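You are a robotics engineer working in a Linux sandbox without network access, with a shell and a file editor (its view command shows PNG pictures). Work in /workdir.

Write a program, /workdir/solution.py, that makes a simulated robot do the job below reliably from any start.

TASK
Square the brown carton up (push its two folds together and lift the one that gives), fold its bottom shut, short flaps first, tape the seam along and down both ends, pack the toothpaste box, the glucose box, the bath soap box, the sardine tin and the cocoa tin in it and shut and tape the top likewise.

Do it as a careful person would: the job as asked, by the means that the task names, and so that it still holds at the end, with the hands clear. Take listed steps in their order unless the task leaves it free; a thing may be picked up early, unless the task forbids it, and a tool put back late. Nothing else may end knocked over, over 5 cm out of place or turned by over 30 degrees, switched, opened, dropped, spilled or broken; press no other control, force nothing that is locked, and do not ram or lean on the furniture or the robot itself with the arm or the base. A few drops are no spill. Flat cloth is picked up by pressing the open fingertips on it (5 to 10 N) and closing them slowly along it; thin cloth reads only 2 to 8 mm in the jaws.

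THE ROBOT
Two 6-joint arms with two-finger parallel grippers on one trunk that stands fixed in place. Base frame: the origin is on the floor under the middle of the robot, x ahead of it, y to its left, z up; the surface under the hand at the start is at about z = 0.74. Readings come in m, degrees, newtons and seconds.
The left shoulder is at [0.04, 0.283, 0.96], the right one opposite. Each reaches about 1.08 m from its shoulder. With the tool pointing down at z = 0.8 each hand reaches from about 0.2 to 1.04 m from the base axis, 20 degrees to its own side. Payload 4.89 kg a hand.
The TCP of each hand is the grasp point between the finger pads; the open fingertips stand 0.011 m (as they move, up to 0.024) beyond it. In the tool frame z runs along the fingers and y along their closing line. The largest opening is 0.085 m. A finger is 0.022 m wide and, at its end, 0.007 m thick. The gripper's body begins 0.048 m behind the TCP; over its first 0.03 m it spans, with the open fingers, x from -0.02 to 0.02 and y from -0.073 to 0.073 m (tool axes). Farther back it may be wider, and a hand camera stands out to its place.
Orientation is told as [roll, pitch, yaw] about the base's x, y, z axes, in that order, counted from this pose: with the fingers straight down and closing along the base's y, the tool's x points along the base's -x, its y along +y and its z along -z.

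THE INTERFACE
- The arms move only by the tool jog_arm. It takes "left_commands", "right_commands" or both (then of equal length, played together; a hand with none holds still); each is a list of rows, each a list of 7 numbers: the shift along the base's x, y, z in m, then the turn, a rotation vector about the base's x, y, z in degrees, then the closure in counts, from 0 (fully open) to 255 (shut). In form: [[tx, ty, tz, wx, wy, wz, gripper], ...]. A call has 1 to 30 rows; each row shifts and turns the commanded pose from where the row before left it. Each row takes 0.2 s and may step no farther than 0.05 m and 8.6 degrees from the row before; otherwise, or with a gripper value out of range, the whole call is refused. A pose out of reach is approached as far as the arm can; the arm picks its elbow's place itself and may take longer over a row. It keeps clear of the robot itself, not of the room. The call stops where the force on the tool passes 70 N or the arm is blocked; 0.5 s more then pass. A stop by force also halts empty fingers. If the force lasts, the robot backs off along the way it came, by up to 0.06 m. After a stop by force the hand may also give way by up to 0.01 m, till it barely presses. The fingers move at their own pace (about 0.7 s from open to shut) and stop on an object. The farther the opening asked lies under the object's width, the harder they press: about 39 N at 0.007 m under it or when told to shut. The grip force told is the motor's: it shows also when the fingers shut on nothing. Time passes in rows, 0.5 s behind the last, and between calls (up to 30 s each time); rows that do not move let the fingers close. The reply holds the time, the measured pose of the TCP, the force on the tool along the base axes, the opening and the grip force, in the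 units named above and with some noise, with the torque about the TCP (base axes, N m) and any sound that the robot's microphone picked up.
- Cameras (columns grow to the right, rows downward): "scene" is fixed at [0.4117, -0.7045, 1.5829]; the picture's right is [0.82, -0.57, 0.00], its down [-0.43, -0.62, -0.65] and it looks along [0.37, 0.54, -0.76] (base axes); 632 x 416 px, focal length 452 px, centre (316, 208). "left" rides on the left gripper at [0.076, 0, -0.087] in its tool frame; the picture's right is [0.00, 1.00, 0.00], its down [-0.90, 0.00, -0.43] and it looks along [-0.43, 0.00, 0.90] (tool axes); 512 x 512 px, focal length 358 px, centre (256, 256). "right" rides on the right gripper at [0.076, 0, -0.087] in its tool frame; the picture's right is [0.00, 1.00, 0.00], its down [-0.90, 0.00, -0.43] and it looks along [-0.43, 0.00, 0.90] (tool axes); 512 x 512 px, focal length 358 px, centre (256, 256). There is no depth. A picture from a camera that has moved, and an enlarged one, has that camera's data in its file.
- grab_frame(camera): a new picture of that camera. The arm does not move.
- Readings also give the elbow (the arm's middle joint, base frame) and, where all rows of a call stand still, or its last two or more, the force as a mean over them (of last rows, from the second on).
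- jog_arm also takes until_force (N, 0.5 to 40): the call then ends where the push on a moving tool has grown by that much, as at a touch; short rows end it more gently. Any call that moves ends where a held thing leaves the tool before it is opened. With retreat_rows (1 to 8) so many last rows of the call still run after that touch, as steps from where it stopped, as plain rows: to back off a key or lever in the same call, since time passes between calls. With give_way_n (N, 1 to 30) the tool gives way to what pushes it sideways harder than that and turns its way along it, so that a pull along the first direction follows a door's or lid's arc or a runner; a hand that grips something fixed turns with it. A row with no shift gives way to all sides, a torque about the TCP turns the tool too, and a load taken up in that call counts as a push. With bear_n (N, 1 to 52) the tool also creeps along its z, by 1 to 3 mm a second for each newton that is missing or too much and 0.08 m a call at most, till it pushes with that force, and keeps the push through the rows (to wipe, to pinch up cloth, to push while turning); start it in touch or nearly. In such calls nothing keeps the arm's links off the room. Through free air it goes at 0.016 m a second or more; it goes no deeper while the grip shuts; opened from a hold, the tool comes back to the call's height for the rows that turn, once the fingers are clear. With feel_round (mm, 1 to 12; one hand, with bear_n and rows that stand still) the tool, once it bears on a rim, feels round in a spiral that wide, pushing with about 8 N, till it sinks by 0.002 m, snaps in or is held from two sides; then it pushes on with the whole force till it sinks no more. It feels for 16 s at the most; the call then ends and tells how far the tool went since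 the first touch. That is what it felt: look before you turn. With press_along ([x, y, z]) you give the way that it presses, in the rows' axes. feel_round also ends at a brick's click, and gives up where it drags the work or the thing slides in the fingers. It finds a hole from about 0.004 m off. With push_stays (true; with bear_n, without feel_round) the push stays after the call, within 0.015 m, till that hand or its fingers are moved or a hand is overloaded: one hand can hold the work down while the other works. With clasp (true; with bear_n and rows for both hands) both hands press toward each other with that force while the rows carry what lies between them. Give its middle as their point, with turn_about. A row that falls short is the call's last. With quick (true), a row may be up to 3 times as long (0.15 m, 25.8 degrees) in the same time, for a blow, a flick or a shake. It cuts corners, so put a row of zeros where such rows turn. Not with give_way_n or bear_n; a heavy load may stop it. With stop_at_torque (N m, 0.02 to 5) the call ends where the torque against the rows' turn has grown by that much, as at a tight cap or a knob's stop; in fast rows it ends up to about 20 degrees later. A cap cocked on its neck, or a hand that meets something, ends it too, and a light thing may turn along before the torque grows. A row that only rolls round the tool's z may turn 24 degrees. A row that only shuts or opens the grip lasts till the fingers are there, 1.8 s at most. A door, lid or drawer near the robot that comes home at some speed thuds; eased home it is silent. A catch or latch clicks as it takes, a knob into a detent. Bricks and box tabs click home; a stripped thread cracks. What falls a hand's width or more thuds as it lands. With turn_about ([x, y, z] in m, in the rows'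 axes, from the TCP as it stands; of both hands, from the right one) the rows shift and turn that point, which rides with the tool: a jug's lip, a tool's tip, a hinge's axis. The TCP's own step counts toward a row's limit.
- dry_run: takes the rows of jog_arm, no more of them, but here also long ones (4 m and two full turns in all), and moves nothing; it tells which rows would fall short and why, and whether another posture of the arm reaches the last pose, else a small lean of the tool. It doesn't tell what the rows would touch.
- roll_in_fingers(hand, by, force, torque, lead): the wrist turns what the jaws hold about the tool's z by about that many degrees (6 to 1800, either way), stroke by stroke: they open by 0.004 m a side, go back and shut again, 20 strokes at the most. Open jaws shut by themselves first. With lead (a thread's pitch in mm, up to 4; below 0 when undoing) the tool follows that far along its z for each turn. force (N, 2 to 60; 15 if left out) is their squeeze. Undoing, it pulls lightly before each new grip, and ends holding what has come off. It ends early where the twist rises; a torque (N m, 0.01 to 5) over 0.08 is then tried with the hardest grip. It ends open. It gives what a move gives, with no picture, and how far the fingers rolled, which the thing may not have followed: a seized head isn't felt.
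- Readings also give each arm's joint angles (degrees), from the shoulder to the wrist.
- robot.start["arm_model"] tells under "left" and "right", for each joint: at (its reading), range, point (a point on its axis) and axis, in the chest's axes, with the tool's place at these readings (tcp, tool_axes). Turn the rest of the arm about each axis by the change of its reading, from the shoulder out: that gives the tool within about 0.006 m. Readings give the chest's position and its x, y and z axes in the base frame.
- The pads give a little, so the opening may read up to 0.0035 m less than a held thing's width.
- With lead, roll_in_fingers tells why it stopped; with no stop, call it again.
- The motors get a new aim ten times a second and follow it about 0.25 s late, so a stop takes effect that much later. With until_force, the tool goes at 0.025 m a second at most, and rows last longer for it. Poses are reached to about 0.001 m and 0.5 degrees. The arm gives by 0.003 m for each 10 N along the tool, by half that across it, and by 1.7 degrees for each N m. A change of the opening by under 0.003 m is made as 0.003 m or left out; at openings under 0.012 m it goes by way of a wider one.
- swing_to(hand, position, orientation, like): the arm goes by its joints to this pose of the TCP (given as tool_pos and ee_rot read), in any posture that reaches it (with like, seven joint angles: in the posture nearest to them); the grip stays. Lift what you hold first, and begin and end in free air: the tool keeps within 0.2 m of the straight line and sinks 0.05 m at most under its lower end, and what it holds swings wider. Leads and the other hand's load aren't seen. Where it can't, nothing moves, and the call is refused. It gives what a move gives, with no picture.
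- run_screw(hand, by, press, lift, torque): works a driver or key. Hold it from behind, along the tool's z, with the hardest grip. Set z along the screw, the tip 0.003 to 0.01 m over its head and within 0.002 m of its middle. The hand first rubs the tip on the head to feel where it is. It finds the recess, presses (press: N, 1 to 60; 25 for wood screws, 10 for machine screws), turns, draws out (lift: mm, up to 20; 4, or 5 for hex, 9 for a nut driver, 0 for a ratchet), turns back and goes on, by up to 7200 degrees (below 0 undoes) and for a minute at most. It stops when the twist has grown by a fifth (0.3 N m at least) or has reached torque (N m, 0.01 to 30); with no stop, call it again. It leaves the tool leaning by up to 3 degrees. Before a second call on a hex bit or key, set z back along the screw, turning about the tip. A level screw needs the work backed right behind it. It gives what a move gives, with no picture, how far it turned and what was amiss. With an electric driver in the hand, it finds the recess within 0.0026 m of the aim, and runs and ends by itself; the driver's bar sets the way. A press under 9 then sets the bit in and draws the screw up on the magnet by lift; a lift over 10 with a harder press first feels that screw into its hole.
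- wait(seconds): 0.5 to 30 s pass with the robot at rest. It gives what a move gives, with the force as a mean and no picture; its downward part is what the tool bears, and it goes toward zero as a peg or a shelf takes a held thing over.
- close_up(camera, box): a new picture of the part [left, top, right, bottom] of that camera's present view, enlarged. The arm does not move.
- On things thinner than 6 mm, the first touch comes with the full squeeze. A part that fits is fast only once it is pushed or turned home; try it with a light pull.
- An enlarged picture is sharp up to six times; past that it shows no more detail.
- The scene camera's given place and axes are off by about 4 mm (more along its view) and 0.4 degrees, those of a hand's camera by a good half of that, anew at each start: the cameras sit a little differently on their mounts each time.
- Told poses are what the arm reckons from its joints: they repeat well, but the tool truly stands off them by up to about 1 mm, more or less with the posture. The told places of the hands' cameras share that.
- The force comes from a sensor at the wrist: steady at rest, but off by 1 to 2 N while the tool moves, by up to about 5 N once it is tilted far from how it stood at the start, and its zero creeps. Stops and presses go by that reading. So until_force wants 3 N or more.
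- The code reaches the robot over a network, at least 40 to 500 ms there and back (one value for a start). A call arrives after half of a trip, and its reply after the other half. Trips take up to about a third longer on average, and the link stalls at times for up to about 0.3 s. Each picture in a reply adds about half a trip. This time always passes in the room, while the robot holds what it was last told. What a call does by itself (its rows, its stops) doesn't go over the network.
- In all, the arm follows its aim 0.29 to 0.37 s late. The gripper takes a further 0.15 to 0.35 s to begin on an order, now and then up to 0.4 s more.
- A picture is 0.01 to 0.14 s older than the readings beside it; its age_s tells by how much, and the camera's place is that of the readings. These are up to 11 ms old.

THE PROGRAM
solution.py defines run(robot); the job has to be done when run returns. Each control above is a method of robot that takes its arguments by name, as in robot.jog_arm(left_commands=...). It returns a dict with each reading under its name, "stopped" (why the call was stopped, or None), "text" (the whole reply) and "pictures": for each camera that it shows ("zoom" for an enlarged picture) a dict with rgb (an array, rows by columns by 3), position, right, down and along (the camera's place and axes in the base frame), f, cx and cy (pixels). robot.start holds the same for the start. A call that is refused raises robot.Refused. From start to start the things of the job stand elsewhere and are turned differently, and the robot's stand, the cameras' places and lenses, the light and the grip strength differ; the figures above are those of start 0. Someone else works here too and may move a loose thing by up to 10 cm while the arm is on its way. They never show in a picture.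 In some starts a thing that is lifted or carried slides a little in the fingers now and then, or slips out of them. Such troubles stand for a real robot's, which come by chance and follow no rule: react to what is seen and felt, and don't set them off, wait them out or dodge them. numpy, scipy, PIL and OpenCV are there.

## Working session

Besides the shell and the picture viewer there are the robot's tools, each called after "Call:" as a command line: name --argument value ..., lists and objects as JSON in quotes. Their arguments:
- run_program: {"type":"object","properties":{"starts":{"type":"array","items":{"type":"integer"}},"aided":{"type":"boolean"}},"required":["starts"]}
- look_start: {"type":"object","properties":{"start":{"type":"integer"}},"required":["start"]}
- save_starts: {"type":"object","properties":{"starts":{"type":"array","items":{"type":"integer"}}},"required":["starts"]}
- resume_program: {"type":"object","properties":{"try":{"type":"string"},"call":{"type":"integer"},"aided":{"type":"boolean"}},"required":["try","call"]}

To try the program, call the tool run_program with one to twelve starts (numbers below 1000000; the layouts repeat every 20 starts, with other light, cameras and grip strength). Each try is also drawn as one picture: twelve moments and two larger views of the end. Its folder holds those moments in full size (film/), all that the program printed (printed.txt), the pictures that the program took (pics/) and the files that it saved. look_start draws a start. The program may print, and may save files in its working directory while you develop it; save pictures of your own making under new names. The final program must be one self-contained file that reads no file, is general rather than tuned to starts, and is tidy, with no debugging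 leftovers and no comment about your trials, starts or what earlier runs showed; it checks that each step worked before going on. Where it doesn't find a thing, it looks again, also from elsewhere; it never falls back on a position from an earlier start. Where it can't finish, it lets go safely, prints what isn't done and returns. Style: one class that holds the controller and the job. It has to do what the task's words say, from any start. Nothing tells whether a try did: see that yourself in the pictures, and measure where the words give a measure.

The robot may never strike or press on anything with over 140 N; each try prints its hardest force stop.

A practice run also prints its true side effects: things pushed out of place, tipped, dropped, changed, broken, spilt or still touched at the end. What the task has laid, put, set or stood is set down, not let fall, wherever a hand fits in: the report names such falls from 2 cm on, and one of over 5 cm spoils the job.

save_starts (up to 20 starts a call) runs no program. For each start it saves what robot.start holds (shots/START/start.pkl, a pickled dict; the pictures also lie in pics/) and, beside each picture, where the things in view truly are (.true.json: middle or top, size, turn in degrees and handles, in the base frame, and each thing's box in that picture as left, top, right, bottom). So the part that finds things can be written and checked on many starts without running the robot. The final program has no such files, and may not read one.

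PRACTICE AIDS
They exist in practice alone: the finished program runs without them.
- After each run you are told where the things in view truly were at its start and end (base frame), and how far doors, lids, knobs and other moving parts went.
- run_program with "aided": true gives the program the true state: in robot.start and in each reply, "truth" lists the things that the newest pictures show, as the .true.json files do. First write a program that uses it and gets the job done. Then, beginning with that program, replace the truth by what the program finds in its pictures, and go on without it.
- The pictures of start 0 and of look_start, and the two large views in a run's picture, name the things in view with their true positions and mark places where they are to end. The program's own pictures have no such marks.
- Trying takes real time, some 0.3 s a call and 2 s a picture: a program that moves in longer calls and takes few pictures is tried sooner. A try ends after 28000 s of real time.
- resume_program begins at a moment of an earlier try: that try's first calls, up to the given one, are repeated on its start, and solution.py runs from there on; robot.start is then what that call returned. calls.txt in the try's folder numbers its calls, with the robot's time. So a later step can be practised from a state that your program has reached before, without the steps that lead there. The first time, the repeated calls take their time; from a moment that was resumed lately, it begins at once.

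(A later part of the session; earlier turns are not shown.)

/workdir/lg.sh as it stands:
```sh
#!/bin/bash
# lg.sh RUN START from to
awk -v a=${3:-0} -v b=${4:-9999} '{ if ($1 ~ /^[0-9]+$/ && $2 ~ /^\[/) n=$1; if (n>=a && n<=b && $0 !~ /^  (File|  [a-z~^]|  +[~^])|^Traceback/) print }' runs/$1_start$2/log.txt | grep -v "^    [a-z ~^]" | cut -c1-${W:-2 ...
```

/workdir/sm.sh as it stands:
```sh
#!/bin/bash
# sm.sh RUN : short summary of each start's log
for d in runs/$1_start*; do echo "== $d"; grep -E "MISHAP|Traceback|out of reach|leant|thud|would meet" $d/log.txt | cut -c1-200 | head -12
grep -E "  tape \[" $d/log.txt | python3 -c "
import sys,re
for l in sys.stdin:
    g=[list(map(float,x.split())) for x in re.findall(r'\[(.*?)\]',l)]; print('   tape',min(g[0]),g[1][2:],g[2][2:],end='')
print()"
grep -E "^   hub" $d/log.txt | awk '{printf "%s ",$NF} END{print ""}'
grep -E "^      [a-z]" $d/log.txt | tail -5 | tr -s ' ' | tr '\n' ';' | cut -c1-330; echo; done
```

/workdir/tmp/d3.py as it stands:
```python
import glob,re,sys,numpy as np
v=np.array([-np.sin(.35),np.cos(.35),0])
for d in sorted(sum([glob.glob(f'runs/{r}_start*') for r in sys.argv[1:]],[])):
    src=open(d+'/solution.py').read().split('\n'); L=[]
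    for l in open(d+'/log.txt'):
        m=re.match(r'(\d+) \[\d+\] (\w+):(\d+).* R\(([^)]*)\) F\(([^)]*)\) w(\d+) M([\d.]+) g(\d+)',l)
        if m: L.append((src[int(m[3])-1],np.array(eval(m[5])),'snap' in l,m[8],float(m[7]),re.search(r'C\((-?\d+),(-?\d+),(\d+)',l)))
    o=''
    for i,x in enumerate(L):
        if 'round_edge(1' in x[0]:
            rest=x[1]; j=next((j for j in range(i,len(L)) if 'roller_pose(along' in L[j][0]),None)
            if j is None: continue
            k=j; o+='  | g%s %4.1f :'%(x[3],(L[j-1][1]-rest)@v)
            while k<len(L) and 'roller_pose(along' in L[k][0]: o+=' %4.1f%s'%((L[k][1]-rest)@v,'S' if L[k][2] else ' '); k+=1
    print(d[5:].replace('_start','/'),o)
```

```bash
cd /workdir && cat src/a_head.py src/c_motion.py src/h_job.py
```

```text
"""Square up a flat carton, tape its bottom, pack five goods in it and tape its top.

The carton's own axes are u (across the seam, away from the robot) and v (along the seam, to the left).
A place is (x, y, yaw) on the table. A tool pose is (position, rotation, opening).
"""
import contextlib
import re

import cv2
import numpy as np
from scipy import ndimage, optimize
from scipy.spatial import cKDTree
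from scipy.spatial.transform import Rotation

X, Y, Z = np.eye(3)
TABLE = 0.74

# Robot
SIDE = {"left": 1, "right": -1}
ARM_BASE = {"left": np.array([0.06, 0.42]), "right": np.array([0.06, -0.42])}
LOWEST_HEADING = -205.0
OPEN, SHUT = 0.085, 0.0
PAD_MIDDLE = 0.014
TRAVEL_HEIGHT = 1.08
STIFFNESS = 3000.0
# Where a hand looks over the table from: x, height and lean
LOOKOUTS = ((0.45, 1.24, 0), (0.68, 1.2, 5), (0.54, 1.14, 0), (0.75, 1.12, 5))
LOOKOUT_Y = {"left": 0.11, "right": -0.45}
CAMERA_IN_TOOL = {"position": np.array([0.076, 0, -0.087]), "right": Y,
                  "down": np.array([-0.902, 0, -0.431]), "along": np.array([-0.431, 0, 0.902])}

# Carton: half sizes between the middles of the walls, and heights over the table
HALF_U, HALF_V, CARD = 0.087, 0.122, 0.0035
FLAT_U, FLAT_V = 0.136, 0.205
HINGE = {"bottom": 0.187, "top": 0.104}
FLOOR, CEILING = 0.007, 0.098
HEIGHT = {"flat": 0.009, "lying": 0.177, "bottom open": 0.270, "bottom shut": 0.186,
          "lying taped": 0.177, "top open": 0.187, "top shut": 0.103}
WALL_MIDDLE = {"lying": 0.089, "bottom": 0.136, "top": 0.054}
SPRUNG_BACK = 43.0
WORK_YAW = 20.0

# Goods in packing order: size, u of the middle in the carton, and the v to try in turn
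GOODS = {
    "toothpaste box": ((0.150, 0.040, 0.034), 0.0, (-0.026, 0.046)),
    "glucose box": ((0.095, 0.050, 0.040), 0.021, (0.046, -0.026)),
    "bath soap box": ((0.085, 0.052, 0.033), 0.021, (-0.024, 0.046, -0.046)),
    "sardine tin": ((0.104, 0.056, 0.027), 0.021, (0.047, -0.024, -0.046)),
    "cocoa tin": ((0.054, 0.054, 0.044), 0.0, (-0.084, -0.089, 0.0)),
}
ROUND = "cocoa tin"
HAND_U = 0.021
# Heights of a good's underside while it is carried
CARRY_HEIGHT, OVER_RIM = 0.062, 0.222

# Tape gun lying on its side: x runs from the handle to the roller, z up from the table
GUN = "tape gun"
GUN_GRIP = np.array([-0.036, -0.0145, 0.028])
GUN_END = np.array([-0.126, -0.0145, 0.028])
GUN_NOSE = np.array([0.155, -0.048, 0.0])
GUN_ROLLER = np.array([0.1415, -0.048, 0.029])
GUN_HUB = np.array([0.0365, 0.011, 0.053])
GUN_PLATE = np.array([(-0.044, -0.031, 0), (-0.044, 0.025, 0), (0.062, 0.025, 0), (0.144, -0.047, 0), (0.137, -0.055, 0)])
GUN_MIDDLE = np.array([0.0, 0.0, 0.028])
# How the gun can rest, as roll, pitch and height of its middle: on its plate, upturned, and three ways on edge
GUN_POSTURES = ((0, 0, 0.028), (180, -4, 0.027), (-90, 50, 0.088), (-90, -21, 0.051), (90, -7, 0.043))
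ROLLER_RADIUS, ROLL_RADIUS, HUB_RADIUS = 0.012, 0.054, 0.037
HANDLE_WIDTH, ROLL_WIDTH = 0.022, 0.054
TAPE_DOWN = 0.057
# The gun is carried nose down by this angle, so that its weight twists it less in the fingers
HANGING = 36.0


def turn(axis, degrees):
    return Rotation.from_rotvec(np.asarray(axis, float) * degrees, degrees=True).as_matrix()


def down(heading):
    """Tool rotation with the fingers straight down; at heading 0 the camera is on the robot's side."""
    return turn(Z, heading) @ np.diag([-1.0, 1.0, -1.0])


GUN_TO_TOOL = turn(Y, -25) @ down(180)


def wrap(degrees, period=360.0):
    return (degrees + period / 2) % period - period / 2


def lean_and_heading(rotation):
    """Splits a tool rotation into a level rotation vector and a heading that the wrist can turn to."""
    axis = np.cross(-Z, rotation[:, 2])
    sine = np.linalg.norm(axis)
    lean = axis / max(sine, 1e-9) * np.degrees(np.arctan2(sine, -rotation[2, 2]))
    upright = turn(lean, -1.0) @ rotation
    heading = np.degrees(np.arctan2(-upright[1, 0], -upright[0, 0]))
    return np.array([lean[0], lean[1], (heading - LOWEST_HEADING) % 360 + LOWEST_HEADING])


def tip_length(opening):
    """How far the fingertips stand beyond the TCP."""
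    return 0.011 + 0.0498 * (np.sqrt(1 - ((opening / 2 - 0.0045) / 0.0572) ** 2) - 0.747)


def touching(rotation, opening, point, normal, finger=0, gap=0.002):
    """The pose with one fingertip (1 or -1) or both (0) just off a surface at that point."""
    edges = (finger * opening / 2, finger * (opening / 2 + 0.007)) if finger else (-opening / 2, opening / 2)
    corners = np.array([[x, y, tip_length(opening)] for x in (-0.011, 0.011) for y in edges]) @ rotation.T
    middle = corners.mean(0)
    return point - middle + normal * (gap - ((corners - middle) @ normal).min()), rotation, opening


def shifted(pose, shift, opening=None):
    return pose[0] + shift, pose[1], pose[2] if opening is None else opening


def backed(pose, distance, opening=None):
    return shifted(pose, -distance * pose[1][:, 2], opening)


def on_table(place, points):
    """Base coordinates of points given in the axes of a thing at that place."""
    return np.asarray(points, float) @ turn(Z, place[2]).T + [place[0], place[1], TABLE]


def rectangle(half_u, half_v, spacing=0.008):
    u = np.linspace(-half_u, half_u, int(2 * half_u / spacing) + 2)
    v = np.linspace(-half_v, half_v, int(2 * half_v / spacing) + 2)
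    return np.array([(a, b, 0.0) for a in u for b in v if abs(a) == half_u or abs(b) == half_v])


def circle(centre, radius, count=24):
    angles = np.linspace(0, 2 * np.pi, count, endpoint=False)
    return np.asarray(centre, float) + radius * np.column_stack([np.cos(angles), np.sin(angles), 0 * angles])


def size_of(name, posture):
    """A good's length, width and height; in posture 1 it lies on its side."""
    length, width, height = GOODS[name][0]
    return (length, height, width) if posture else (length, width, height)


def resting(points, posture):
    """Where points of the tape gun are when it rests in that posture."""
    roll, pitch, height = GUN_POSTURES[posture]
    return (points - GUN_MIDDLE) @ (turn(Y, pitch) @ turn(X, roll)).T + height * Z


def footprint(name, posture):
    """Points round a good or the tape gun, in its own axes."""
    if name == GUN:
        return resting(np.vstack([circle(GUN_HUB, ROLL_RADIUS), circle(GUN_ROLLER, ROLLER_RADIUS, 8),
                                  rectangle(0.07, 0.011) + [-0.085, -0.0145, 0], rectangle(0.03, 0.02) + [0.1, -0.03, 0]]), posture)
    length, width, _ = size_of(name, posture)
    return circle((0, 0, 0), width / 2) if name == ROUND and not posture else rectangle(length / 2, width / 2)


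def room(points, place, half_u, half_v, middle_u=0.0):
    """Least distance from the points to a rectangle at that place; below 0 if one lies in it."""
    if not len(points):
        return 1.0
    cosine, sine = np.cos(np.radians(place[2])), np.sin(np.radians(place[2]))
    x, y = points[:, 0] - place[0], points[:, 1] - place[1]
    u, v = np.abs(cosine * x + sine * y - middle_u) - half_u, np.abs(cosine * y - sine * x) - half_v
    return (np.hypot(np.maximum(u, 0), np.maximum(v, 0)) + np.minimum(np.maximum(u, v), 0)).min()


def reach(hand, point):
    return np.linalg.norm(np.asarray(point)[:2] - ARM_BASE[hand])


def apart(first, second, period=180.0):
    """How far two places differ, with a turn counted at 0.1 m from the middle."""
    return np.hypot(*(first[:2] - second[:2])) + 0.1 * abs(np.radians(wrap(first[2] - second[2], period)))


class CartonPacker:
    """The controller and the job. A step that cannot go on raises RuntimeError."""

    def __init__(self, robot):
        self.robot = robot
        self.reading = dict(robot.start)
        self.aim = {hand: (*self.measured(hand), OPEN) for hand in SIDE}
        self.sounds = ""
        self.near_edge = self.left_edge = None
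        self.fixed = np.zeros((0, 2))
        self.places = {}
        self.posture = dict.fromkeys([GUN, *GOODS], 0)
        self.stage, self.carton, self.work_place = "flat", None, None
        self.hinge, self.creased = None, set()
        self.taken = {}
        self.gun_home = self.hub_at_grasp = None
        self.sag = 0.0

    # ---------------------------------------------------------------- arms

    def measured(self, hand):
        rotation = Rotation.from_euler("xyz", self.reading[hand + "_ee_rot"], degrees=True).as_matrix()
        return np.array(self.reading[hand + "_tool_pos"]), rotation @ down(0)

    def force(self, hand):
        return np.array(self.reading[hand + "_wrist_force"])

    def width(self, hand):
        return self.reading[hand + "_grip_width"]

    def rows(self, ways, step, sweep):
        """Rows for jog_arm that take the hands through their poses together, and the pose that each leads to."""
        rows, leads_to = {hand: [] for hand in ways}, []
        last = {hand: self.aim[hand] for hand in ways}
        for index, goals in enumerate(zip(*ways.values())):
            legs = {hand: (last[hand][0], lean_and_heading(last[hand][1]), goal[0], lean_and_heading(goal[1]))
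                    for hand, goal in zip(ways, goals)}
            count = max(max(np.linalg.norm(end - start) / step,
                            (np.hypot(*(turned - turning)[:2]) + abs(turned[2] - turning[2])) / sweep)
                        for start, turning, end, turned in legs.values())
            count = max(1, int(np.ceil(count - 1e-6)))
            leads_to += [index] * count
            for hand, goal in zip(ways, goals):
                start, turning, end, turned = legs[hand]
                closure = int(np.interp(goal[2], [0, 0.02, 0.038, OPEN], [255, 200, 140, 0]))
                rotation = last[hand][1]
                for angles in np.linspace(turning, turned, count + 1)[1:]:
                    following = turn([angles[0], angles[1], 0], 1.0) @ down(angles[2])
                    twist = Rotation.from_matrix(following @ rotation.T).as_rotvec(degrees=True)
                    rows[hand].append([*map(float, (end - start) / count), *map(float, twist), closure])
                    rotation = following
                last[hand] = goal
        return rows, leads_to

    def move(self, ways, step=0.045, sweep=8.4, guard=None):
        """Takes each hand through its list of poses. With a guard (N), tells whether it ended at a touch."""
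        rows, leads_to = self.rows(ways, step, sweep)
        options = {"until_force": guard} if guard else {}
        gripping = [hand for hand in SIDE if self.aim[hand][2] == SHUT and self.width(hand) > 0.0015]
        for first in range(0, len(leads_to), 30):
            reply = self.robot.jog_arm(**{hand + "_commands": rows[hand][first:first + 30] for hand in rows}, **options)
            self.reading.update(reply)
            self.sounds += " ".join(re.findall(r"heard:.*", reply["text"]))
            stop = reply["stopped"] or ""
            if not stop and "out of reach" not in reply["text"]:
                continue
            row = re.search(r"row (\d+)", stop)
            index = leads_to[min(first + int(row[1]), len(leads_to)) - 1] if row else -1
            for hand in SIDE if stop else ways:
                self.aim[hand] = (*self.measured(hand), ways[hand][index][2] if hand in ways else self.aim[hand][2])
            if guard and "as much as was asked" in stop:
                return True
            if "left the tool" in stop and not any(hand + " hand" in stop for hand in gripping):
                return self.move({hand: way[index:] for hand, way in ways.items()}, step, sweep, guard)
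            short = max(map(float, re.findall(r"short by ([\d.]+) m", reply["text"])), default=1.0)
            if not stop and short < 0.01 and first + 30 >= len(leads_to):
                return False
            raise RuntimeError(stop or "a pose is out of reach")
        self.aim.update({hand: ways[hand][-1] for hand in ways})
        return False

    def fly(self, ways, **pace):
        """A move that ends in free air, where the aims are set right by the readings."""
        self.move(ways, **pace)
        for hand in ways:
            self.aim[hand] = (*self.measured(hand), self.aim[hand][2])

    def travel(self, goals, height=TRAVEL_HEIGHT):
        """Up to that height, across and down to a pose in free air; straight there if the hand is all but there."""
        ways = {}
        for hand, goal in goals.items():
            start = self.aim[hand]
            near = np.linalg.norm(goal[0] - start[0]) + 0.1 * np.linalg.norm(goal[1] - start[1]) < 0.04
            ways[hand] = [goal if near else shifted(pose, Z * max(0.0, height - pose[0][2])) for pose in (start, goal)] + [goal]
        self.fly(ways)

    def set_opening(self, hand, opening):
        self.taken.pop(hand, None)
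        self.move({hand: [shifted(self.aim[hand], 0, opening)]})

    def press(self, directions, force, farthest, rest=None):
        """Steps the hands along their directions till each pushes with that force; gives the ways gone."""
        rest = rest or {hand: self.force(hand) for hand in directions}
        gone = dict.fromkeys(directions, 0.0)
        while max(gone.values()) < farthest:
            missing = {hand: force - (rest[hand] - self.force(hand)) @ way for hand, way in directions.items()}
            if max(missing.values()) < 0.15 * force:
                return gone
            steps = {hand: float(np.clip(missing[hand] / STIFFNESS, 0.0, 0.004)) for hand in directions}
            self.move({hand: [shifted(self.aim[hand], steps[hand] * way)] for hand, way in directions.items()})
            gone = {hand: gone[hand] + steps[hand] for hand in gone}
        raise RuntimeError("nothing is where a hand should press")

    def park(self, *hands):
        self.travel({hand: (np.array([0.45, 0.35 if hand == "left" else -0.62, TRAVEL_HEIGHT]), down(0), OPEN)
                     for hand in hands})

    def picture(self, camera, **options):
        return read_view(self.robot.grab_frame(camera=camera)["pictures"][camera], self.width(camera), **options)

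    # ---------------------------------------------------------------- the job

    def let_go(self, hands):
        """Sets down what these hands hold, loosens their fingers and draws them back and up."""
        for _ in range(3):
            self.move({hand: [self.aim[hand]] * 3 for hand in hands})
            self.taken = {hand: thing for hand, thing in self.taken.items() if self.width(hand) > 0.015}
            if not self.taken:
                break
            with contextlib.suppress(RuntimeError):
                if "right" in self.taken:
                    self.return_gun(guard=25)
                else:
                    self.put_back()
        for hand in self.taken:
            self.move({hand: [shifted(self.aim[hand], (TABLE - self.aim[hand][0][2]) * Z)]}, guard=5)
        self.taken = {}
        loose = {hand: shifted(self.aim[hand], 0, min(OPEN, self.width(hand) + 0.012)) for hand in hands}
        self.move({hand: [pose] for hand, pose in loose.items()})
        self.fly({hand: [backed(pose, 0.04), shifted(backed(pose, 0.04), Z * np.clip(1.0 - pose[0][2], 0.0, 0.2))]
                  for hand, pose in loose.items()}, step=0.03)

    def succeeds(self, step, *arguments, hands=tuple(SIDE)):
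        """Runs a step; after a mishap the hands let go, so that it can be tried again."""
        try:
            step(*arguments)
        except RuntimeError as mishap:
            print(f"Mishap: {mishap}")
            self.let_go(hands)
            return False
        return True

    def square_carton(self):
        for attempt in range(6):
            lookouts = LOOKOUTS[:2] if attempt % 2 == 0 else LOOKOUTS
            if self.succeeds(self.survey, lookouts) and self.succeeds(self.make_room, 0.004 * attempt):
                self.succeeds(self.square_up)
                self.find_carton("lying", "flat")
                if self.stage == "lying":
                    return
        raise RuntimeError("the carton is still flat")

    def turn_carton(self, *stages):
        """Tips the carton over to each of these stages in turn."""
        for stage in stages:
            before = self.stage
            for _ in range(3):
                self.find_carton(*((stage, before) if self.succeeds(self.tip_over, stage) else (before, stage)))
                if self.stage == stage:
                    break
            else:
                raise RuntimeError("the carton does not turn over")

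    def pack(self):
        """Packs the goods in their order; one that the others hem in, or that keeps failing, waits till later."""
        def trouble(name):
            hemmed_in = not self.choose_grasp(name, self.places[name]) and self.free_place(name, [], straight=True) is None
            return tried.count(name) // 3 + hemmed_in

        outside, tried = list(GOODS), []
        while len(tried) < 3 * len(GOODS):
            name = min(outside, key=trouble)
            tried.append(name)
            if not self.succeeds(self.put_in, name, hands=["left"]) and name in self.places:
                self.seek(name, "left")
            outside = [name for name in GOODS if name in self.places]
            if not outside:
                return
        raise RuntimeError(f"still outside are the {', the '.join(outside)}")

    def fold_and_tape(self, end):
        self.fold_flaps()
        if not self.flaps_shut(self.watch_carton(end + " shut", 0.18, self.hinge + 0.11)):
            raise RuntimeError("a long flap has sprung back")
        if not any(self.succeeds(self.ready_gun, hands=["right"]) for _ in range(4)):
            raise RuntimeError("the tape gun does not stay in the fingers")
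        self.tape_seam()
        self.return_gun()

    def seal(self, end):
        self.hinge, self.creased = HINGE[end], set()
        if end == "top":
            self.find_carton("top open")
        for _ in range(3):
            self.succeeds(self.fold_and_tape, end)
            if not self.succeeds(self.see_gun_home, hands=["right"]) and GUN not in self.places:
                raise RuntimeError("the tape gun is lost")
            views = self.find_carton(end + " shut", end + " open")
            if self.stage == end + " shut" and self.taped(views):
                return
        raise RuntimeError(f"the {end} shows no tape along its seam and down both ends")

    def run(self):
        steps = [("square the carton up", self.square_carton),
                 ("turn its bottom up", self.turn_carton, "bottom open"),
                 ("shut and tape the bottom", self.seal, "bottom"),
                 ("stand it upright", self.turn_carton, "lying taped", "top open"),
                 ("pack the goods", self.pack),
                 ("shut and tape the top", self.seal, "top"),
                 ("put the tape gun back", self.see_gun_home)]
        try:
            while steps:
                _, step, *arguments = steps[0]
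                step(*arguments)
                steps.pop(0)
            print("The carton is packed and taped.")
        except (RuntimeError, self.robot.Refused) as reason:
            print(f"Giving up: {reason}. Not done: {', '.join(step[0] for step in steps)}.")
            with contextlib.suppress(RuntimeError, self.robot.Refused):
                self.let_go(tuple(SIDE))
        with contextlib.suppress(RuntimeError, self.robot.Refused):
            self.park(*SIDE)
```

```bash
cd /workdir && cat src/d_look.py; ./sm.sh 040 | cut -c1-220; python3 tmp/d3.py 040
```

```text
    # ---------------------------------------------------------------- looking

    def on_the_table(self, grid):
        return (grid[..., 0] > self.near_edge) & (grid[..., 1] < self.left_edge) & (grid[..., 0] < self.near_edge + 0.7)

    def in_the_carton(self, grid):
        local = np.abs((grid - self.at(0, 0, 0)) @ self.axes())
        return (local[..., 0] < HALF_U) & (local[..., 1] < HALF_V)

    def look_over(self, hands, x, height, lean):
        self.travel({hand: (np.array([x, LOOKOUT_Y[hand], height]), turn(Y, lean) @ down(0), OPEN) for hand in hands})
        return [self.picture(hand) for hand in hands]

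    def sighting(self, name, views, where, base=0.0):
        """The match, the place and the posture of a thing whose underside is that high."""
        found = []
        for posture in range(len(GUN_POSTURES) if name == GUN else 2):
            colours, parts = appearance(name, posture)
            place, quality = locate(views, colours, [part + base * Z for part in parts], 0.05, where, self.places.get(name))
            found.append((quality * bool(where(on_table(place, [0, 0, 0]))), place, posture))
            if found[-1][0] > 0.94:
                break
        return max(found, key=lambda result: result[0] - 0.06 * bool(result[2]))

    def note(self, name, sighting):
        if sighting[0] < UNSEEN:
            raise RuntimeError(f"the {name} is not seen")
        _, self.places[name], self.posture[name] = sighting

    def find_thing(self, name, hand):
        self.note(name, self.sighting(name, [self.picture(hand)], self.on_the_table))

    def seek(self, name, hand):
        """Looks for a lost thing from one lookout after another, and for a good in the open carton too."""
        sightings = []
        for lookout in LOOKOUTS:
            sightings.append(self.sighting(name, self.look_over([hand], *lookout), self.on_the_table))
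            if sightings[-1][0] > CERTAIN:
                break
        best = max(sightings, key=lambda result: result[0])
        if best[0] < CERTAIN and name in GOODS:
            self.travel({hand: (self.at(0.02, 0.03, 0.28), down(self.carton[2]), OPEN)}, height=1.02)
            views = [self.picture(hand)]
            if max(self.sighting(name, views, self.in_the_carton, FLOOR + base)[0] for base in (0, 0.035)) > max(best[0], 0.5):
                del self.places[name]
                return
        self.note(name, best)

    def survey(self, lookouts):
        """Finds the table's edges, the flat carton, the tape gun, the goods and whatever else stands there."""
        views = [view for lookout in lookouts for view in self.look_over(SIDE, *lookout)]
        grid = table_grid(0.0)
        free = np.max([sample(showing(view, "table"), pixels(view, grid), 0) for view in views], axis=0) > 0.5
        free = ndimage.binary_opening(free, iterations=2)
        if (free.sum(0) > 30).sum() < 60:
            raise RuntimeError("the table is not seen")
        self.near_edge = grid[np.argmax(free.sum(1) > 60), 0, 0]
        self.left_edge = grid[0, np.flatnonzero(free.sum(0) > 30)[-1], 1]
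        if self.see_carton(views, ["flat"]) < UNSEEN:
            raise RuntimeError("the carton is not seen")
        known = [on_table(self.carton, block(FLAT_U, FLAT_V, 0.002, 0.011))]
        for name in (GUN, *GOODS):
            self.note(name, self.sighting(name, views, self.on_the_table))
            rim = footprint(name, self.posture[name]) * [1, 1, 0]
            known.append(on_table(self.places[name], np.vstack([rim, rim + Z * (0.058 if name == GUN else self.size(name)[2])])))
        for view in views:
            bare = showing(view, "table").astype(np.uint8)
            for points in known:
                cv2.fillConvexPoly(bare, cv2.convexHull(pixels(view, points).astype(np.int32)), 1)
            free |= sample(bare, pixels(view, grid), 0) > 0.5
        right_edge = grid[0, np.argmax(free.sum(0) > 30), 1]
        taken = ndimage.binary_opening(~free & self.on_the_table(grid) & (grid[..., 1] > right_edge), iterations=2)
        self.fixed = grid[taken & ~ndimage.binary_erosion(taken, iterations=2)][:, :2]

    def see_carton(self, views, stages):
        """Notes at which of these stages, the likeliest first, the carton is seen, and where; gives the match."""
        found = [(*locate(views, LOOKS["carton"], [carton_shape(stage)], 0.2, self.on_the_table, self.carton), stage)
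                 for stage in stages]
        place, quality, stage = max(found, key=lambda result: result[1] + 0.05 * (result[2] == stages[0]))
        if quality > 0.35:
            self.stage, self.carton = stage, np.array([place[0], place[1], wrap(place[2], 180)])
        return quality

    def viewpoint(self, hand, out, height):
        return self.at(0, SIDE[hand] * out, height), self.side_rotation(hand, 20), OPEN

    def find_carton(self, *stages):
        """Looks at the carton from both its ends, and again from higher up if in doubt; gives the pictures."""
        height = max(HEIGHT[stage] for stage in stages)
        near = (0.17, 0.2) if stages == ("flat",) else (0.22, height + 0.11)
        for out, over, enough in ((*near, 0.75), (0.22, height + 0.2, 0.35)):
            self.travel({hand: self.viewpoint(hand, out, over) for hand in SIDE}, height=TABLE + max(0.18, height + 0.08))
            views = [self.picture(hand) for hand in SIDE]
            if self.see_carton(views, stages) > enough:
                return views
        raise RuntimeError(f"the carton is not seen {stages[0]}")

    def watch_carton(self, stage, out, height):
        """Finds the carton at that stage with the right hand's camera alone; gives the picture."""
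        self.travel({"right": self.viewpoint("right", out, height)}, height=0)
        view = self.picture("right")
        if self.see_carton([view], [stage]) < 0.7:
            raise RuntimeError(f"the carton is not seen with its {stage}")
        return view

    def flaps_shut(self, view):
        """Whether both long flaps cover the gap between the short ones."""
        gap = [self.at(u, v, self.hinge) for u in (-0.025, -0.012, 0.012, 0.025) for v in np.linspace(-0.025, 0.025, 8)]
        return sample(showing(view, *LOOKS["carton"]), pixels(view, gap)).mean() > 0.9

    def taped(self, views):
        """Whether the pictures from both ends show tape all along the seam and down each end wall."""
        seam = np.array([(0, v, self.hinge) for v in np.linspace(-0.11, 0.11, 12)])
        along = np.max([tape_contrast(view, self.carton, seam) for view in views], axis=0)
        walls = [tape_contrast(view, self.carton, np.array([(0, side * HALF_V, self.hinge - z) for z in (0.012, 0.025, 0.038)]))
                 for view, side in zip(views, SIDE.values())]
        return min(along.min(), np.min(walls)) > 0.12

    def hub_offset(self):
        """How far the hub of the tape roll is from where it belongs in the right hand."""
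        origin, gun = self.held_gun()
        disc = origin + circle(GUN_HUB, HUB_RADIUS, 48) @ gun.T
        offset, quality = fit([self.picture("right", shade=2.2)], ("red", "pink"), lambda shift: [disc + gun @ shift],
                              [[np.zeros(3)]], (0.004, 0.004, 0.004))
        return offset if quality > 0.3 else np.ones(3)
== runs/040_start73
   tape 0.5 [0.58, 0.57] [0.7, 0.66]   tape 0.46 [0.69, 0.66] [0.58, 0.56]
0.0 0.0 -1.0 0.0 0.0 5.1 
 toothpaste box (-2,-24,23) -0.14830740109113094 7; glucose box (18,46,27) -0.14830740109113094 0; bath soap box (22,-20,56) 0.8516925989088691 7; sardine tin (22,48,60) -0.14830740109113094 0; cocoa tin (2,-83,29) -11.1

== runs/040_start79
   tape 0.5 [0.64, 0.66] [0.64, 0.63]   tape 0.5 [0.66, 0.65] [0.57, 0.58]
0.0 0.0 -1.7 0.0 0.0 -0.9 
 toothpaste box (3,-24,23) -0.5272951357418378 6; glucose box (24,45,27) -0.5272951357418378 0; bath soap box (25,-21,56) -0.5272951357418378 6; sardine tin (24,46,60) -0.5272951357418378 0; cocoa tin (-0,-88,29) 61.4727

== runs/040_start80
   MISHAP RuntimeError('the bath soap box is not properly in the fingers')
384 [710] return_gun:978 R(866,-635,964) F(-0.7,0.1,-4.7) w22 M0.16 g31 ## right hand out of reach, approached as far as the arm can: row 25 (row 25: joint 3 at its end (1 is at the shoulder); short b
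   MISHAP RuntimeError('a pose is out of reach')
   tape 0.59 [0.62, 0.6] [0.71, 0.69]   tape 0.62 [0.62, 0.69] [0.67, 0.64]
0.0 0.0 0.2 0.0 0.0 -0.0 
 toothpaste box (-1,-25,23) 0.26444759274335183 7; glucose box (21,45,27) 0.26444759274335183 0; bath soap box (21,-22,56) -0.7355524072566624 7; sardine tin (22,46,60) -0.7355524072566624 0; cocoa tin (1,-85,29) 78.2644

== runs/040_start81
   MISHAP RuntimeError('stopped in row 4 (left hand): the held thing left the tool; the commanded pose is now the measured one')
   tape 0.57 [0.65, 0.66] [0.59, 0.57]   tape 0.52 [0.68, 0.68] [0.61, 0.58]
0.0 0.0 -0.4 0.0 0.0 -0.7 
 toothpaste box (1,-24,23) -0.5549791828094897 6; glucose box (21,45,27) 0.44502081719051034 0; bath soap box (21,-21,56) 0.44502081719051034 6; sardine tin (21,47,60) 0.44502081719051034 0; cocoa tin (1,-87,29) -39.5549

== runs/040_start82
   tape 0.6 [0.59, 0.58] [0.66, 0.65]   tape 0.56 [0.62, 0.61] [0.56, 0.55]
0.0 0.0 -1.1 0.0 0.0 -1.0 
 toothpaste box (3,-24,23) 0.4909620290279406 6; glucose box (22,46,27) 0.4909620290279406 0; bath soap box (23,-21,56) 0.4909620290279406 6; sardine tin (23,48,61) -0.5090379709720594 0; cocoa tin (1,-86,29) -87.5090379

== runs/040_start83
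   MISHAP RuntimeError('the glucose box is not properly in the fingers')
   tape 0.55 [0.61, 0.59] [0.63, 0.64]   tape 0.54 [0.59, 0.6] [0.58, 0.56]
0.0 0.0 0.1 0.0 0.0 0.7 
 toothpaste box (2,-24,23) -0.04322397379820586 7; glucose box (19,47,27) -0.04322397379820586 0; bath soap box (22,-19,56) 0.9567760262017941 7; sardine tin (21,47,60) -0.04322397379820586 0; cocoa tin (0,-84,29) 28.956

== runs/040_start84
   MISHAP RuntimeError('the toothpaste box is not properly in the fingers')
   tape 0.48 [0.56, 0.56] [0.67, 0.64]   tape 0.49 [0.66, 0.65] [0.57, 0.56]
0.0 0.0 -0.5 0.0 0.0 -0.6 
 toothpaste box (4,-25,22) 0.039788911137293326 5; glucose box (24,46,27) -0.9602110888627067 0; bath soap box (26,-28,56) 0.039788911137293326 5; sardine tin (25,47,61) 0.039788911137293326 0; cocoa tin (-0,-89,29) 58.0

== runs/040_start85
   tape 0.53 [0.61, 0.62] [0.6, 0.6]   tape 0.53 [0.65, 0.64] [0.64, 0.61]
0.0 0.0 -0.2 0.0 0.0 -0.4 
 toothpaste box (2,-24,23) -0.3761263859180133 7; glucose box (22,45,27) -0.3761263859180133 0; bath soap box (22,-21,56) -0.3761263859180133 7; sardine tin (23,47,60) -0.3761263859180133 0; cocoa tin (0,-87,29) 62.62387

== runs/040_start86
   tape 0.59 [0.62, 0.61] [0.68, 0.65]   tape 0.52 [0.65, 0.66] [0.61, 0.59]
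0.0 0.0 -0.4 0.0 0.0 -0.3 
 toothpaste box (1,-24,23) 0.2762480590289158 6; glucose box (20,45,27) 0.2762480590289158 0; bath soap box (23,-22,56) 0.2762480590289158 6; sardine tin (22,47,60) 0.2762480590289158 0; cocoa tin (-1,-88,29) 53.27624805

== runs/040_start87
   MISHAP RuntimeError('the bath soap box is not properly in the fingers')
   MISHAP RuntimeError('stopped in row 5 (left hand): the force on the tool passed its limit at 81 N (the readings are from after the stop); the commanded pose 
   MISHAP RuntimeError('stopped in row 2 (left hand): the force on the tool passed its limit at 110 N (the readings are from after the stop); the commanded pose
238 [458] let_go:1332 L(744,-106,1026) F(-0.1,0.2,0.3) w85 ## left hand out of reach, approached as far as the arm can: row 7 (row 7: joint 3 at its end (1 is at the shoulder); short by 0.011 m and 0.
   MISHAP RuntimeError('a pose is out of reach')
241 [462] let_go:1332 L(742,-104,1036) F(-0.2,0.3,0.9) w85 R(682,-498,1058) F(0.0,-1.1,0.1) w85 ## left hand out of reach, approached as far as the arm can: row 1 (row 1: joint 3 at its end (1 is at t
242 [463] park:506 L(741,-104,1046) F(0.0,-0.1,0.7) w85 R(682,-498,1080) F(0.2,-0.8,-0.4) w85 ## left hand out of reach, approached as far as the arm can: row 1 (row 1: joint 3 at its end (1 is at the
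   tape 0.63 [0.65, 0.64] [0.62, 0.62]
0.0 0.0 0.3 

040/73 
040/79 
040/80 
040/81 
040/82 
040/83 
040/84 
040/85 
040/86 
040/87 
```

```bash
cd /workdir && cat ik.py | head -70; cat mock.py | head -120; cat tmp/d3.py; W=200 ./lg.sh 040 80 376 396
```

```text
from geo import *
def ik(sg,p,R):
    B=np.array([.06,sg*.42,.96]); z=R[:,2]; W=p-.242*z; d=W-B; r=np.hypot(*d[:2])
    ph=np.arctan2(d[1],d[0])+sg*np.arcsin(min(1,.1333/r)); D=np.array([np.cos(ph),np.sin(ph),0]); L=sg*np.array([D[1],-D[0],0])
    A=sg*unit(np.cross(L,z)); w2=W-.0997*A; w1=w2-.1333*L; a,b=(w1-B)@D,(w1-B)[2]; l=np.hypot(a,b)
    slack=.8172-l; l=min(l,.817)
    j3=np.pi-np.arccos((.425**2+.3922**2-l*l)/(2*.425*.3922)); j1=np.arctan2(a,b)-np.arccos((.425**2+l*l-.3922**2)/(2*.425*l))
    el=B+.425*(np.sin(j1)*D+np.cos(j1)*Z); j4=np.arctan2(A[2],A@D)+j1+j3
    j5=np.arccos(z@L); j6=np.arctan2(-sg*(A@R[:,1]),-(A@R[:,0]))
    q=np.degrees([-sg*ph,j1,j3,j4,j5,j6])
    S=np.vstack([seg(B+.138*L,el+.138*L,.055),seg(el+.138*L,el,.06),seg(el,w1,.04),seg(w1-.02*L,w2+.015*L,.041),seg(w2-.04*A,W,.041),seg(W-.02*z,p-.13*z,.04)])
    return q,slack,S
def whole(sg,p,R,w,gun=None):
    q,slack,S=ik(sg,p,R); P,n=world(p,R,w); P=P[::4]
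    if gun is not None: P=np.vstack([P,gun[::2]])
    return q,slack,np.vstack([np.column_stack([P,np.zeros(len(P))]),S])
if __name__=='__main__':
    for h,sg in(('left',1),('right',-1)):
        a=Arm(h); p,R=np.array([.55,sg*.05,.9]),turn(Y,-30)@turn(X,-sg*25)@rpy(0,0,-sg*50); a.to(p,R); print(a.q,ik(sg,p,R)[:2])
import sys,pickle,collections,numpy as np
import ik as K
import main as M
from main import *
from scipy.spatial import cKDTree
np.set_printoptions(precision=3, suppress=True, linewidth=200)
S=pickle.load(open('tmp/survey.pkl','rb'))
def where():
    f=sys._getframe(2)
    while f.f_code.co_name in('move','fly','follow','<dictcomp>','<listcomp>','set_opening','travel','jog_arm','press','roll'): f=f.f_back
    return f'{f.f_code.co_name}:{f.f_lineno}'
def sdf(B,c,A,h): q=np.abs((B[:,:3]-c)@A)-h; return np.linalg.norm(np.maximum(q,0),axis=1)+np.minimum(q.max(1),0)-B[:,3]
def part(b,p,R): return '[%.2f,%.2f,%.2f r%.2f]'%(*((b[:3]-p)@R),b[3])
class Robot:
    Refused=KeyError
    def __init__(s,L):
        s.P={'left':(np.array([.58,.2,1.03]),down(0)),'right':(np.array([.52,-.21,1.07]),down(0))}; s.w={'left':OPEN,'right':OPEN}; s.t=0; s.L=L
        s.start=s.read(); s.bad={}; s.j6={'left':0,'right':0}; s.calls=0; s.B={}
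        F=L['fixed']; s.leaf=None
        if 'carton leaflet' in L['T']: s.leaf=L['T']['carton leaflet']+[0,0,90]
        else:
            G=F[(F[:,0]<F[:,0].min()+.03)] if len(F) else None; F=F[(F[:,1]>-.7)&(F[:,1]<.2)&(F[:,0]>L['near']+.38)]; G=F[F[:,0]<F[:,0].min()+.025]; s.leaf=np.array([F[:,0].min()+.0965,(G[:,1].min()+G[:,1].max())/2,0])
        s.leafpts=on_table(s.leaf,[(u,v,z) for z in np.linspace(0,.265,22) for u in(-.0965+z*.55,.0965-z*.1) for v in np.linspace(-.21,.21,30)]+[(u,v,z) for z in np.linspace(0,.25,15) for u in np.linspace(-.0965+z*.55,.0965,8) for v in(-.21,.21)]); s.leaft=cKDTree(s.leafpts)
    def read(s):
        r={'stopped':None,'text':'heard: snap','time_s':s.t}
        for h,(p,R) in s.P.items(): r.update({h+'_tool_pos':p.copy(),h+'_ee_rot':Rotation.from_matrix(R@down(0).T).as_euler('xyz',degrees=True),h+'_wrist_force':[0,0,0],h+'_grip_width':s.w[h]})
        return r
    def note(s,w,k,v,lim):
        if v<lim: key=(s.job.phase,w,k); s.bad[key]=min(s.bad.get(key,9e9),v)
    def jog_arm(s,left_commands=None,right_commands=None,until_force=None):
        C={h:c for h,c in(('left',left_commands),('right',right_commands)) if c}; w=where(); n=len(next(iter(C.values()))); s.t+=.7+.2*n; s.calls+=1; j=s.job
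        assert n<=30
        for i in range(n):
            for h,c in C.items():
                r=np.array(c[i]); assert np.linalg.norm(r[:3])<=.05 and np.linalg.norm(r[3:6])<=8.6,(w,r)
                if until_force: s.t+=max(0,np.linalg.norm(r[:3])/.025-.2)/len(C)
                s.P[h]=(s.P[h][0]+r[:3],turn(r[3:6],1)@s.P[h][1]); s.w[h]=float(np.interp(r[6],[0,140,200,255],[OPEN,.038,.02,0]))
            if i%2 and i<n-1: continue
            for h in SIDE:
                if h not in C and h in s.B: continue
                p,R=s.P[h]; gun=None; held=h=='right' and j.gun_in_hand
                if held: G=R@(turn(Y,-25)@down(180)).T; gun=(K.GUN-GUN_GRIP)@G.T+p+PAD_MIDDLE*R[:,2]
                q,slack,B=K.whole(SIDE[h],p,R,max(s.w[h],.022 if held else 0),gun); s.B[h]=B
                if h not in C: continue
                H=h[0].upper(); s.note(w,H+' reach',slack*1000,4); s.note(w,H+' j3',164-q[2],3); s.note(w,H+' j4',q[3]+66,5); s.note(w,H+' j5',min(q[4],180-q[4]),14)
                s.j6[h]+=wrap(q[5]-s.j6[h]); s.note(w,H+' j6',175-abs(s.j6[h]),4)
                far=np.linalg.norm(B[:,:3]-p,axis=1)>.062
                if gun is not None and w.startswith(('take_gun','return_gun')): far&=(B[:,2]>.8)|(B[:,3]>0)
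                on=far&(B[:,0]+B[:,3]>s.L['near'])
                s.note(w,H+' table'+(part(B[on][(B[on,2]-B[on,3]).argmin()],p,R) if on.any() else ''),(B[on,2]-B[on,3]).min()*1000-740 if on.any() else 99,10)
                near=np.linalg.norm(B[:,:3]-p,axis=1)<.4
                d=sdf(B[near],np.array([.04,0,.78]),np.eye(3),np.array([.10,.5,.05])); s.note(w,H+' beam'+part(B[near][d.argmin()],p,R),d.min()*1000,5)
                s.note(w,H+' leaf',(s.leaft.query(B[:,:3],distance_upper_bound=.1)[0]-B[:,3]).min()*1000,15)
                if j.places and not j.gun_in_hand and not w.startswith(('take_gun','return_gun')):
                    s.note(w,H+' gun',(cKDTree(on_table(j.places['tape gun'],K.GUN)).query(B[:,:3],distance_upper_bound=.1)[0]-B[:,3]).min()*1000,14)
                for nme in GOODS:
                    if nme in j.places and nme!=j.current:
                        l,ww,hh=GOODS[nme][0]; k=.85 if nme==ROUND else 1; s.note(w,H+' '+nme[:4],sdf(B,on_table(j.places[nme],[0,0,hh/2]),turn(Z,j.places[nme][2]),np.array([l*k,ww*k,hh])/2).min()*1000,7)
                if j.box is not None and not w.startswith(('tip_over','fold_','square_up','pinch')):
                    hu,hv,ht,hollow=j.box; d=sdf(B[far],j.at(0,0,ht/2),j.axes(),np.array([hu,hv,ht/2]))
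                    if hollow: d=np.maximum(d,-sdf(B[far],j.at(0,0,ht),j.axes(),np.array([hu-.0035,hv-.0035,ht-.007]))-2*B[far,3])
                    s.note(w,H+' carton'+str(j.current)[:4]+part(B[far][d.argmin()],p,R),d.min()*1000,-8 if held and w.startswith('tape_seam') else 4)
            s.note(w,'arms',K.gap(s.B['left'],s.B['right'])[0]*1000,12) if np.linalg.norm(s.P['left'][0]-s.P['right'][0])<.5 else 0
        return s.read()
    def wait(s,seconds): s.t+=seconds; return s.read()
class Job(CartonPacker):
    phase='start'; current=None; box=None; moved=(); gun_in_hand=None
    def picture(s,c,**k): s.robot.t+=.3
    def survey(s,lookouts):
        for l in lookouts: s.look_over(SIDE,*l)
        L=s.robot.L; s.carton=L['carton'].copy(); s.places={k:v.copy() for k,v in L['places'].items()}; s.near_edge,s.left_edge,s.fixed=L['near'],L['left'],L['fixed']
    def see_carton(s,v,stages):
        s.stage=state=stages[0]
        s.box=None if state=='flat' else (.137,.124,.177,0) if 'lying' in state else (.089,.124,HEIGHT[state]+.003,'open' in state)
        s.phase=state; return 1
    def sighting(s,n,v,w,base=0): return 1,s.places[n],False
    def hub_offset(s): s.gun_in_hand=True; return np.zeros(3)
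    def taped(s,v): return True
    def flaps_shut(s,v): return True
    def succeeds(s,step,*a,hands=None): step(*a); return True
    def press(s,d,force,far,rest=None):
        g=.004+force/3000 if force!=16 and far!=.025 or "left" in d and force!=16 else .001*(force!=16); s.move({h:[shifted(s.aim[h],g*w)] for h,w in d.items()}); s.robot.t+=2; return dict.fromkeys(d,g)
    def roll(s,path,inward,force,rest,depth):
        for st in path: s.move({'right':[shifted(s.roller_pose(*st),.002*inward)]},step=.012)
        return .003
    def pinch_flap(s,h): s.set_opening(h,SHUT); s.creased.add(h)
    def set_opening(s,h,o):
        super().set_opening(h,o)
        if h=='right' and o>0: s.gun_in_hand=None
    def width(s,h): return .022 if h=='right' else GOODS[s.current][0][1] if s.current else .085
    def take_good(s,n,*a): s.current=n; super().take_good(n,*a)
    def approach_good(s,n,*a): s.current=None; return super().approach_good(n,*a)
    def lifting_place(s,n,h): r=super().lifting_place(n,h); s.lifts=getattr(s,'lifts','')+f' {apart(r,s.places[n])*100:.0f}'; return r
    def lower_good(s,n,p,h,lo,hi): return super().lower_good(n,p,h,lo+(lo>0)*{'bath':.034,'sard':.04}.get(n[:4],0),hi)
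    def move_good(s,n,k,g): s.current=n; a=s.places[n]; super().move_good(n,k,g); s.moved+=(f"{n[:4]}{'' if g else '-drag'}{(s.places[n]-a)[:2]}",)
    def slide_flat(s,g): s.moved+=(f'flat{g-s.carton}',); super().slide_flat(g)
    def force(s,h): w=where(); s.k=getattr(s,'k',0)+1; return (SIDE[h]*s.axes()[:,1]*(12 if np.linalg.norm(s.aim['left'][0]-s.aim['right'][0])<.275 else 0)) if w.startswith(('tip_over','<genexpr>')) else np.array([0,0,9. if s.aim['right'][0][2]<.888 else 0])
    def move(s,ways,step=.045,sweep=8.4,guard=None):
        if guard==6 and step==.005: super().move({'right':[shifted(s.aim['right'],.016*s.axes()[:,1])]}); return True
        if guard==4 and where().startswith("turn_gun"): ways={"right":[shifted(ways["right"][0],.11*Z)]}
        elif guard==4: ways={h:[shifted(w[-1],.008*Z)] for h,w in ways.items()}
        return super().move(ways,step,sweep,guard) or guard==4
def one(k):
    r=Robot(S[k]); j=Job(r); r.job=j
    try: j.run()
    except RuntimeError as e: print(k,'FAIL',e)
    return k,f'{k} t={r.t:.0f} calls={r.calls} edge {j.near_edge:.2f} work {j.work_place[:2]} '+' '.join(j.moved)+' lifts'+getattr(j,'lifts',''),r.bad
if __name__=='__main__':
    from multiprocessing import Pool
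    ks=[int(a) for a in sys.argv[1:]] or range(20); allb=collections.defaultdict(list)
    for k,o,bad in Pool(2).imap(one,ks):
        print(o,flush=True)
        for key,v in bad.items(): allb[key].append((round(v),k))
    for key,v in sorted(allb.items(),key=lambda x:(x[0][0],int(x[0][1].split(':')[1]))): v.sort(); print(*key,len(v),' '.join(f'{a}@{k}' for a,k in v[:5]))
import glob,re,sys,numpy as np
v=np.array([-np.sin(.35),np.cos(.35),0])
for d in sorted(sum([glob.glob(f'runs/{r}_start*') for r in sys.argv[1:]],[])):
    src=open(d+'/solution.py').read().split('\n'); L=[]
    for l in open(d+'/log.txt'):
        m=re.match(r'(\d+) \[\d+\] (\w+):(\d+).* R\(([^)]*)\) F\(([^)]*)\) w(\d+) M([\d.]+) g(\d+)',l)
        if m: L.append((src[int(m[3])-1],np.array(eval(m[5])),'snap' in l,m[8],float(m[7]),re.search(r'C\((-?\d+),(-?\d+),(\d+)',l)))
    o=''
    for i,x in enumerate(L):
        if 'round_edge(1' in x[0]:
            rest=x[1]; j=next((j for j in range(i,len(L)) if 'roller_pose(along' in L[j][0]),None)
            if j is None: continue
            k=j; o+='  | g%s %4.1f :'%(x[3],(L[j-1][1]-rest)@v)
            while k<len(L) and 'roller_pose(along' in L[k][0]: o+=' %4.1f%s'%((L[k][1]-rest)@v,'S' if L[k][2] else ' '); k+=1
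    print(d[5:].replace('_start','/'),o)
376 [688] press:501 L(685,-46,870) F(-4.7,1.5,21.2) w0 R(541,80,926) F(-1.2,6.9,-4.7) w22 M0.89 g32  bbf=90 btf=90 C(724,-120,792)y20t90 fbf=90 ftf=90 lbf=90 ltf=90 rtf=90
377 [688] press:501 L(685,-46,870) F(-4.5,1.6,21.0) w0 R(542,79,927) F(-1.7,7.7,-3.7) w22 M0.95 g32  bbf=90 btf=90 C(724,-120,792)y20t90 fbf=90 ftf=90 lbf=90 ltf=90 rtf=90
378 [690] tape_seam:1051 L(685,-46,870) F(-4.4,1.5,20.9) w0 R(547,64,938) F(-1.3,6.9,-3.6) w22 M0.86 g32  bbf=90 btf=90 C(724,-120,792)y20t90 fbf=90 ftf=90 lbf=90 ltf=90 rtf=90
379 [691] press:501 L(685,-46,870) F(-4.5,1.1,20.6) w0 R(547,64,938) F(-1.7,7.2,-3.6) w22 M0.97 g32  bbf=90 btf=90 C(724,-120,792)y20t90 fbf=90 ftf=90 lbf=90 ltf=90 rtf=90
380 [692] tape_seam:1051 L(685,-46,870) F(-4.3,0.8,20.7) w0 R(551,54,945) F(-1.5,8.2,-2.8) w22 M0.91 g32 ## heard: snap bbf=90 btf=90 C(724,-120,792)y20t90 fbf=90 ftf=90 lbf=90 ltf=90 rtf=90
381 [693] tape_seam:1055 L(685,-46,870) F(-4.4,1.3,21.0) w0 R(544,74,961) F(0.0,2.7,-3.3) w22 M0.43 g31  bbf=90 btf=90 C(724,-120,792)y20t90 fbf=90 ftf=90 lbf=90 ltf=90 rtf=90
382 [696] tape_seam:1058 L(652,262,1000) F(-0.7,-0.1,-0.7) w0  bbf=90 btf=90 C(724,-120,792)y20t90 fbf=90 ftf=90 lbf=90 ltf=90
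383 [703] return_gun:978 R(735,-541,979) F(1.4,1.1,-2.8) w22 M0.49 g32  btf=90 C(724,-120,792)y20t90 ftf=90 lbf=90 ltf=90 rbf=90 rtf=90
384 [710] return_gun:978 R(866,-635,964) F(-0.7,0.1,-4.7) w22 M0.16 g31 ## right hand out of reach, approached as far as the arm can: row 25 (row 25: joint 3 at its end (1 is at the shoulder); short b
   MISHAP RuntimeError('a pose is out of reach')
385 [711] let_go:1318 L(651,262,1000) F(-0.3,0.0,-0.5) w0 R(866,-635,964) F(-0.6,-0.1,-4.9) w22 M0.17 g32  C(724,-120,792)y20t90 ftf=90 lbf=90 ltf=90
386 [720] return_gun:978 R(810,-643,800) F(0.3,0.9,-3.4) w22 M0.42 g32  C(724,-120,792)y20t90 ftf=90 lbf=90 ltf=90 rbf=90 rtf=90
387 [722] return_gun:981 R(810,-643,781) F(0.9,1.3,-0.6) w22 M0.27 g32 STOP row 1 (right hand): the force on the tool changed by as much as   C(724,-120,792)y20t90 ftf=90 lbf=90 ltf=90 rbf=90 rtf=90
388 [723] return_gun:982 R(811,-642,781) F(0.6,1.0,1.1) w61  C(724,-120,792)y20t90 ftf=90 lbf=90 ltf=90 rbf=90 rtf=90
389 [725] return_gun:983 R(811,-643,901) F(0.7,1.3,0.7) w61  C(724,-120,792)y20t90 ftf=90 lbf=90 ltf=90 rtf=90
390 [726] let_go:1318 L(651,262,1000) F(-0.4,-0.2,0.0) w0 R(811,-643,901) F(0.4,1.4,0.4) w61  C(724,-120,792)y20t90 ftf=90 lbf=90 ltf=90 rtf=90
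391 [728] let_go:1331 L(651,262,1000) F(-0.7,-0.1,0.2) w11 R(811,-643,901) F(0.6,1.4,0.3) w74  C(724,-120,792)y20t90 ftf=90 lbf=90 ltf=90 rtf=90
392 [729] let_go:1332 L(662,281,1033) F(-0.7,0.5,-0.6) w11 R(795,-644,1037) F(0.0,1.6,0.3) w74  C(724,-120,792)y20t90 ltf=90
393 [731] approach_gun:869 R(811,-643,901) F(0.8,1.0,1.1) w61  C(724,-120,792)y20t90 ltf=90 rtf=90
   thing tape gun [ 0.8515 -0.6231  5.5648]  q0.99 (1,-0,1) on
395 [738] find_carton:603 L(594,127,1036) F(-0.2,-0.3,0.1) w85 R(748,-440,1028) F(0.5,-0.7,0.1) w85  btf=90 C(724,-120,792)y20t90 ftf=90 lbf=90 ltf=90 rbf=90 rtf=90
396 [742] find_carton:603 L(564,58,1038) F(0.0,0.1,-0.1) w85 R(720,-350,1037) F(0.4,-0.8,-0.1) w85  btf=90 C(724,-120,792)y20t90 ftf=90 lbf=90 ltf=90 rbf=90 rtf=90
   carton top shut [ 0.6439 -0.1528 21.0001] q1.00 (1,-3,1)
   tape [0.67 0.62 0.65 0.69 0.67 0.69 0.69 0.72 0.75 0.72 0.69 0.67] [0.68 0.68 0.62 0.69] [0.67 0.68 0.67 0.64]
```

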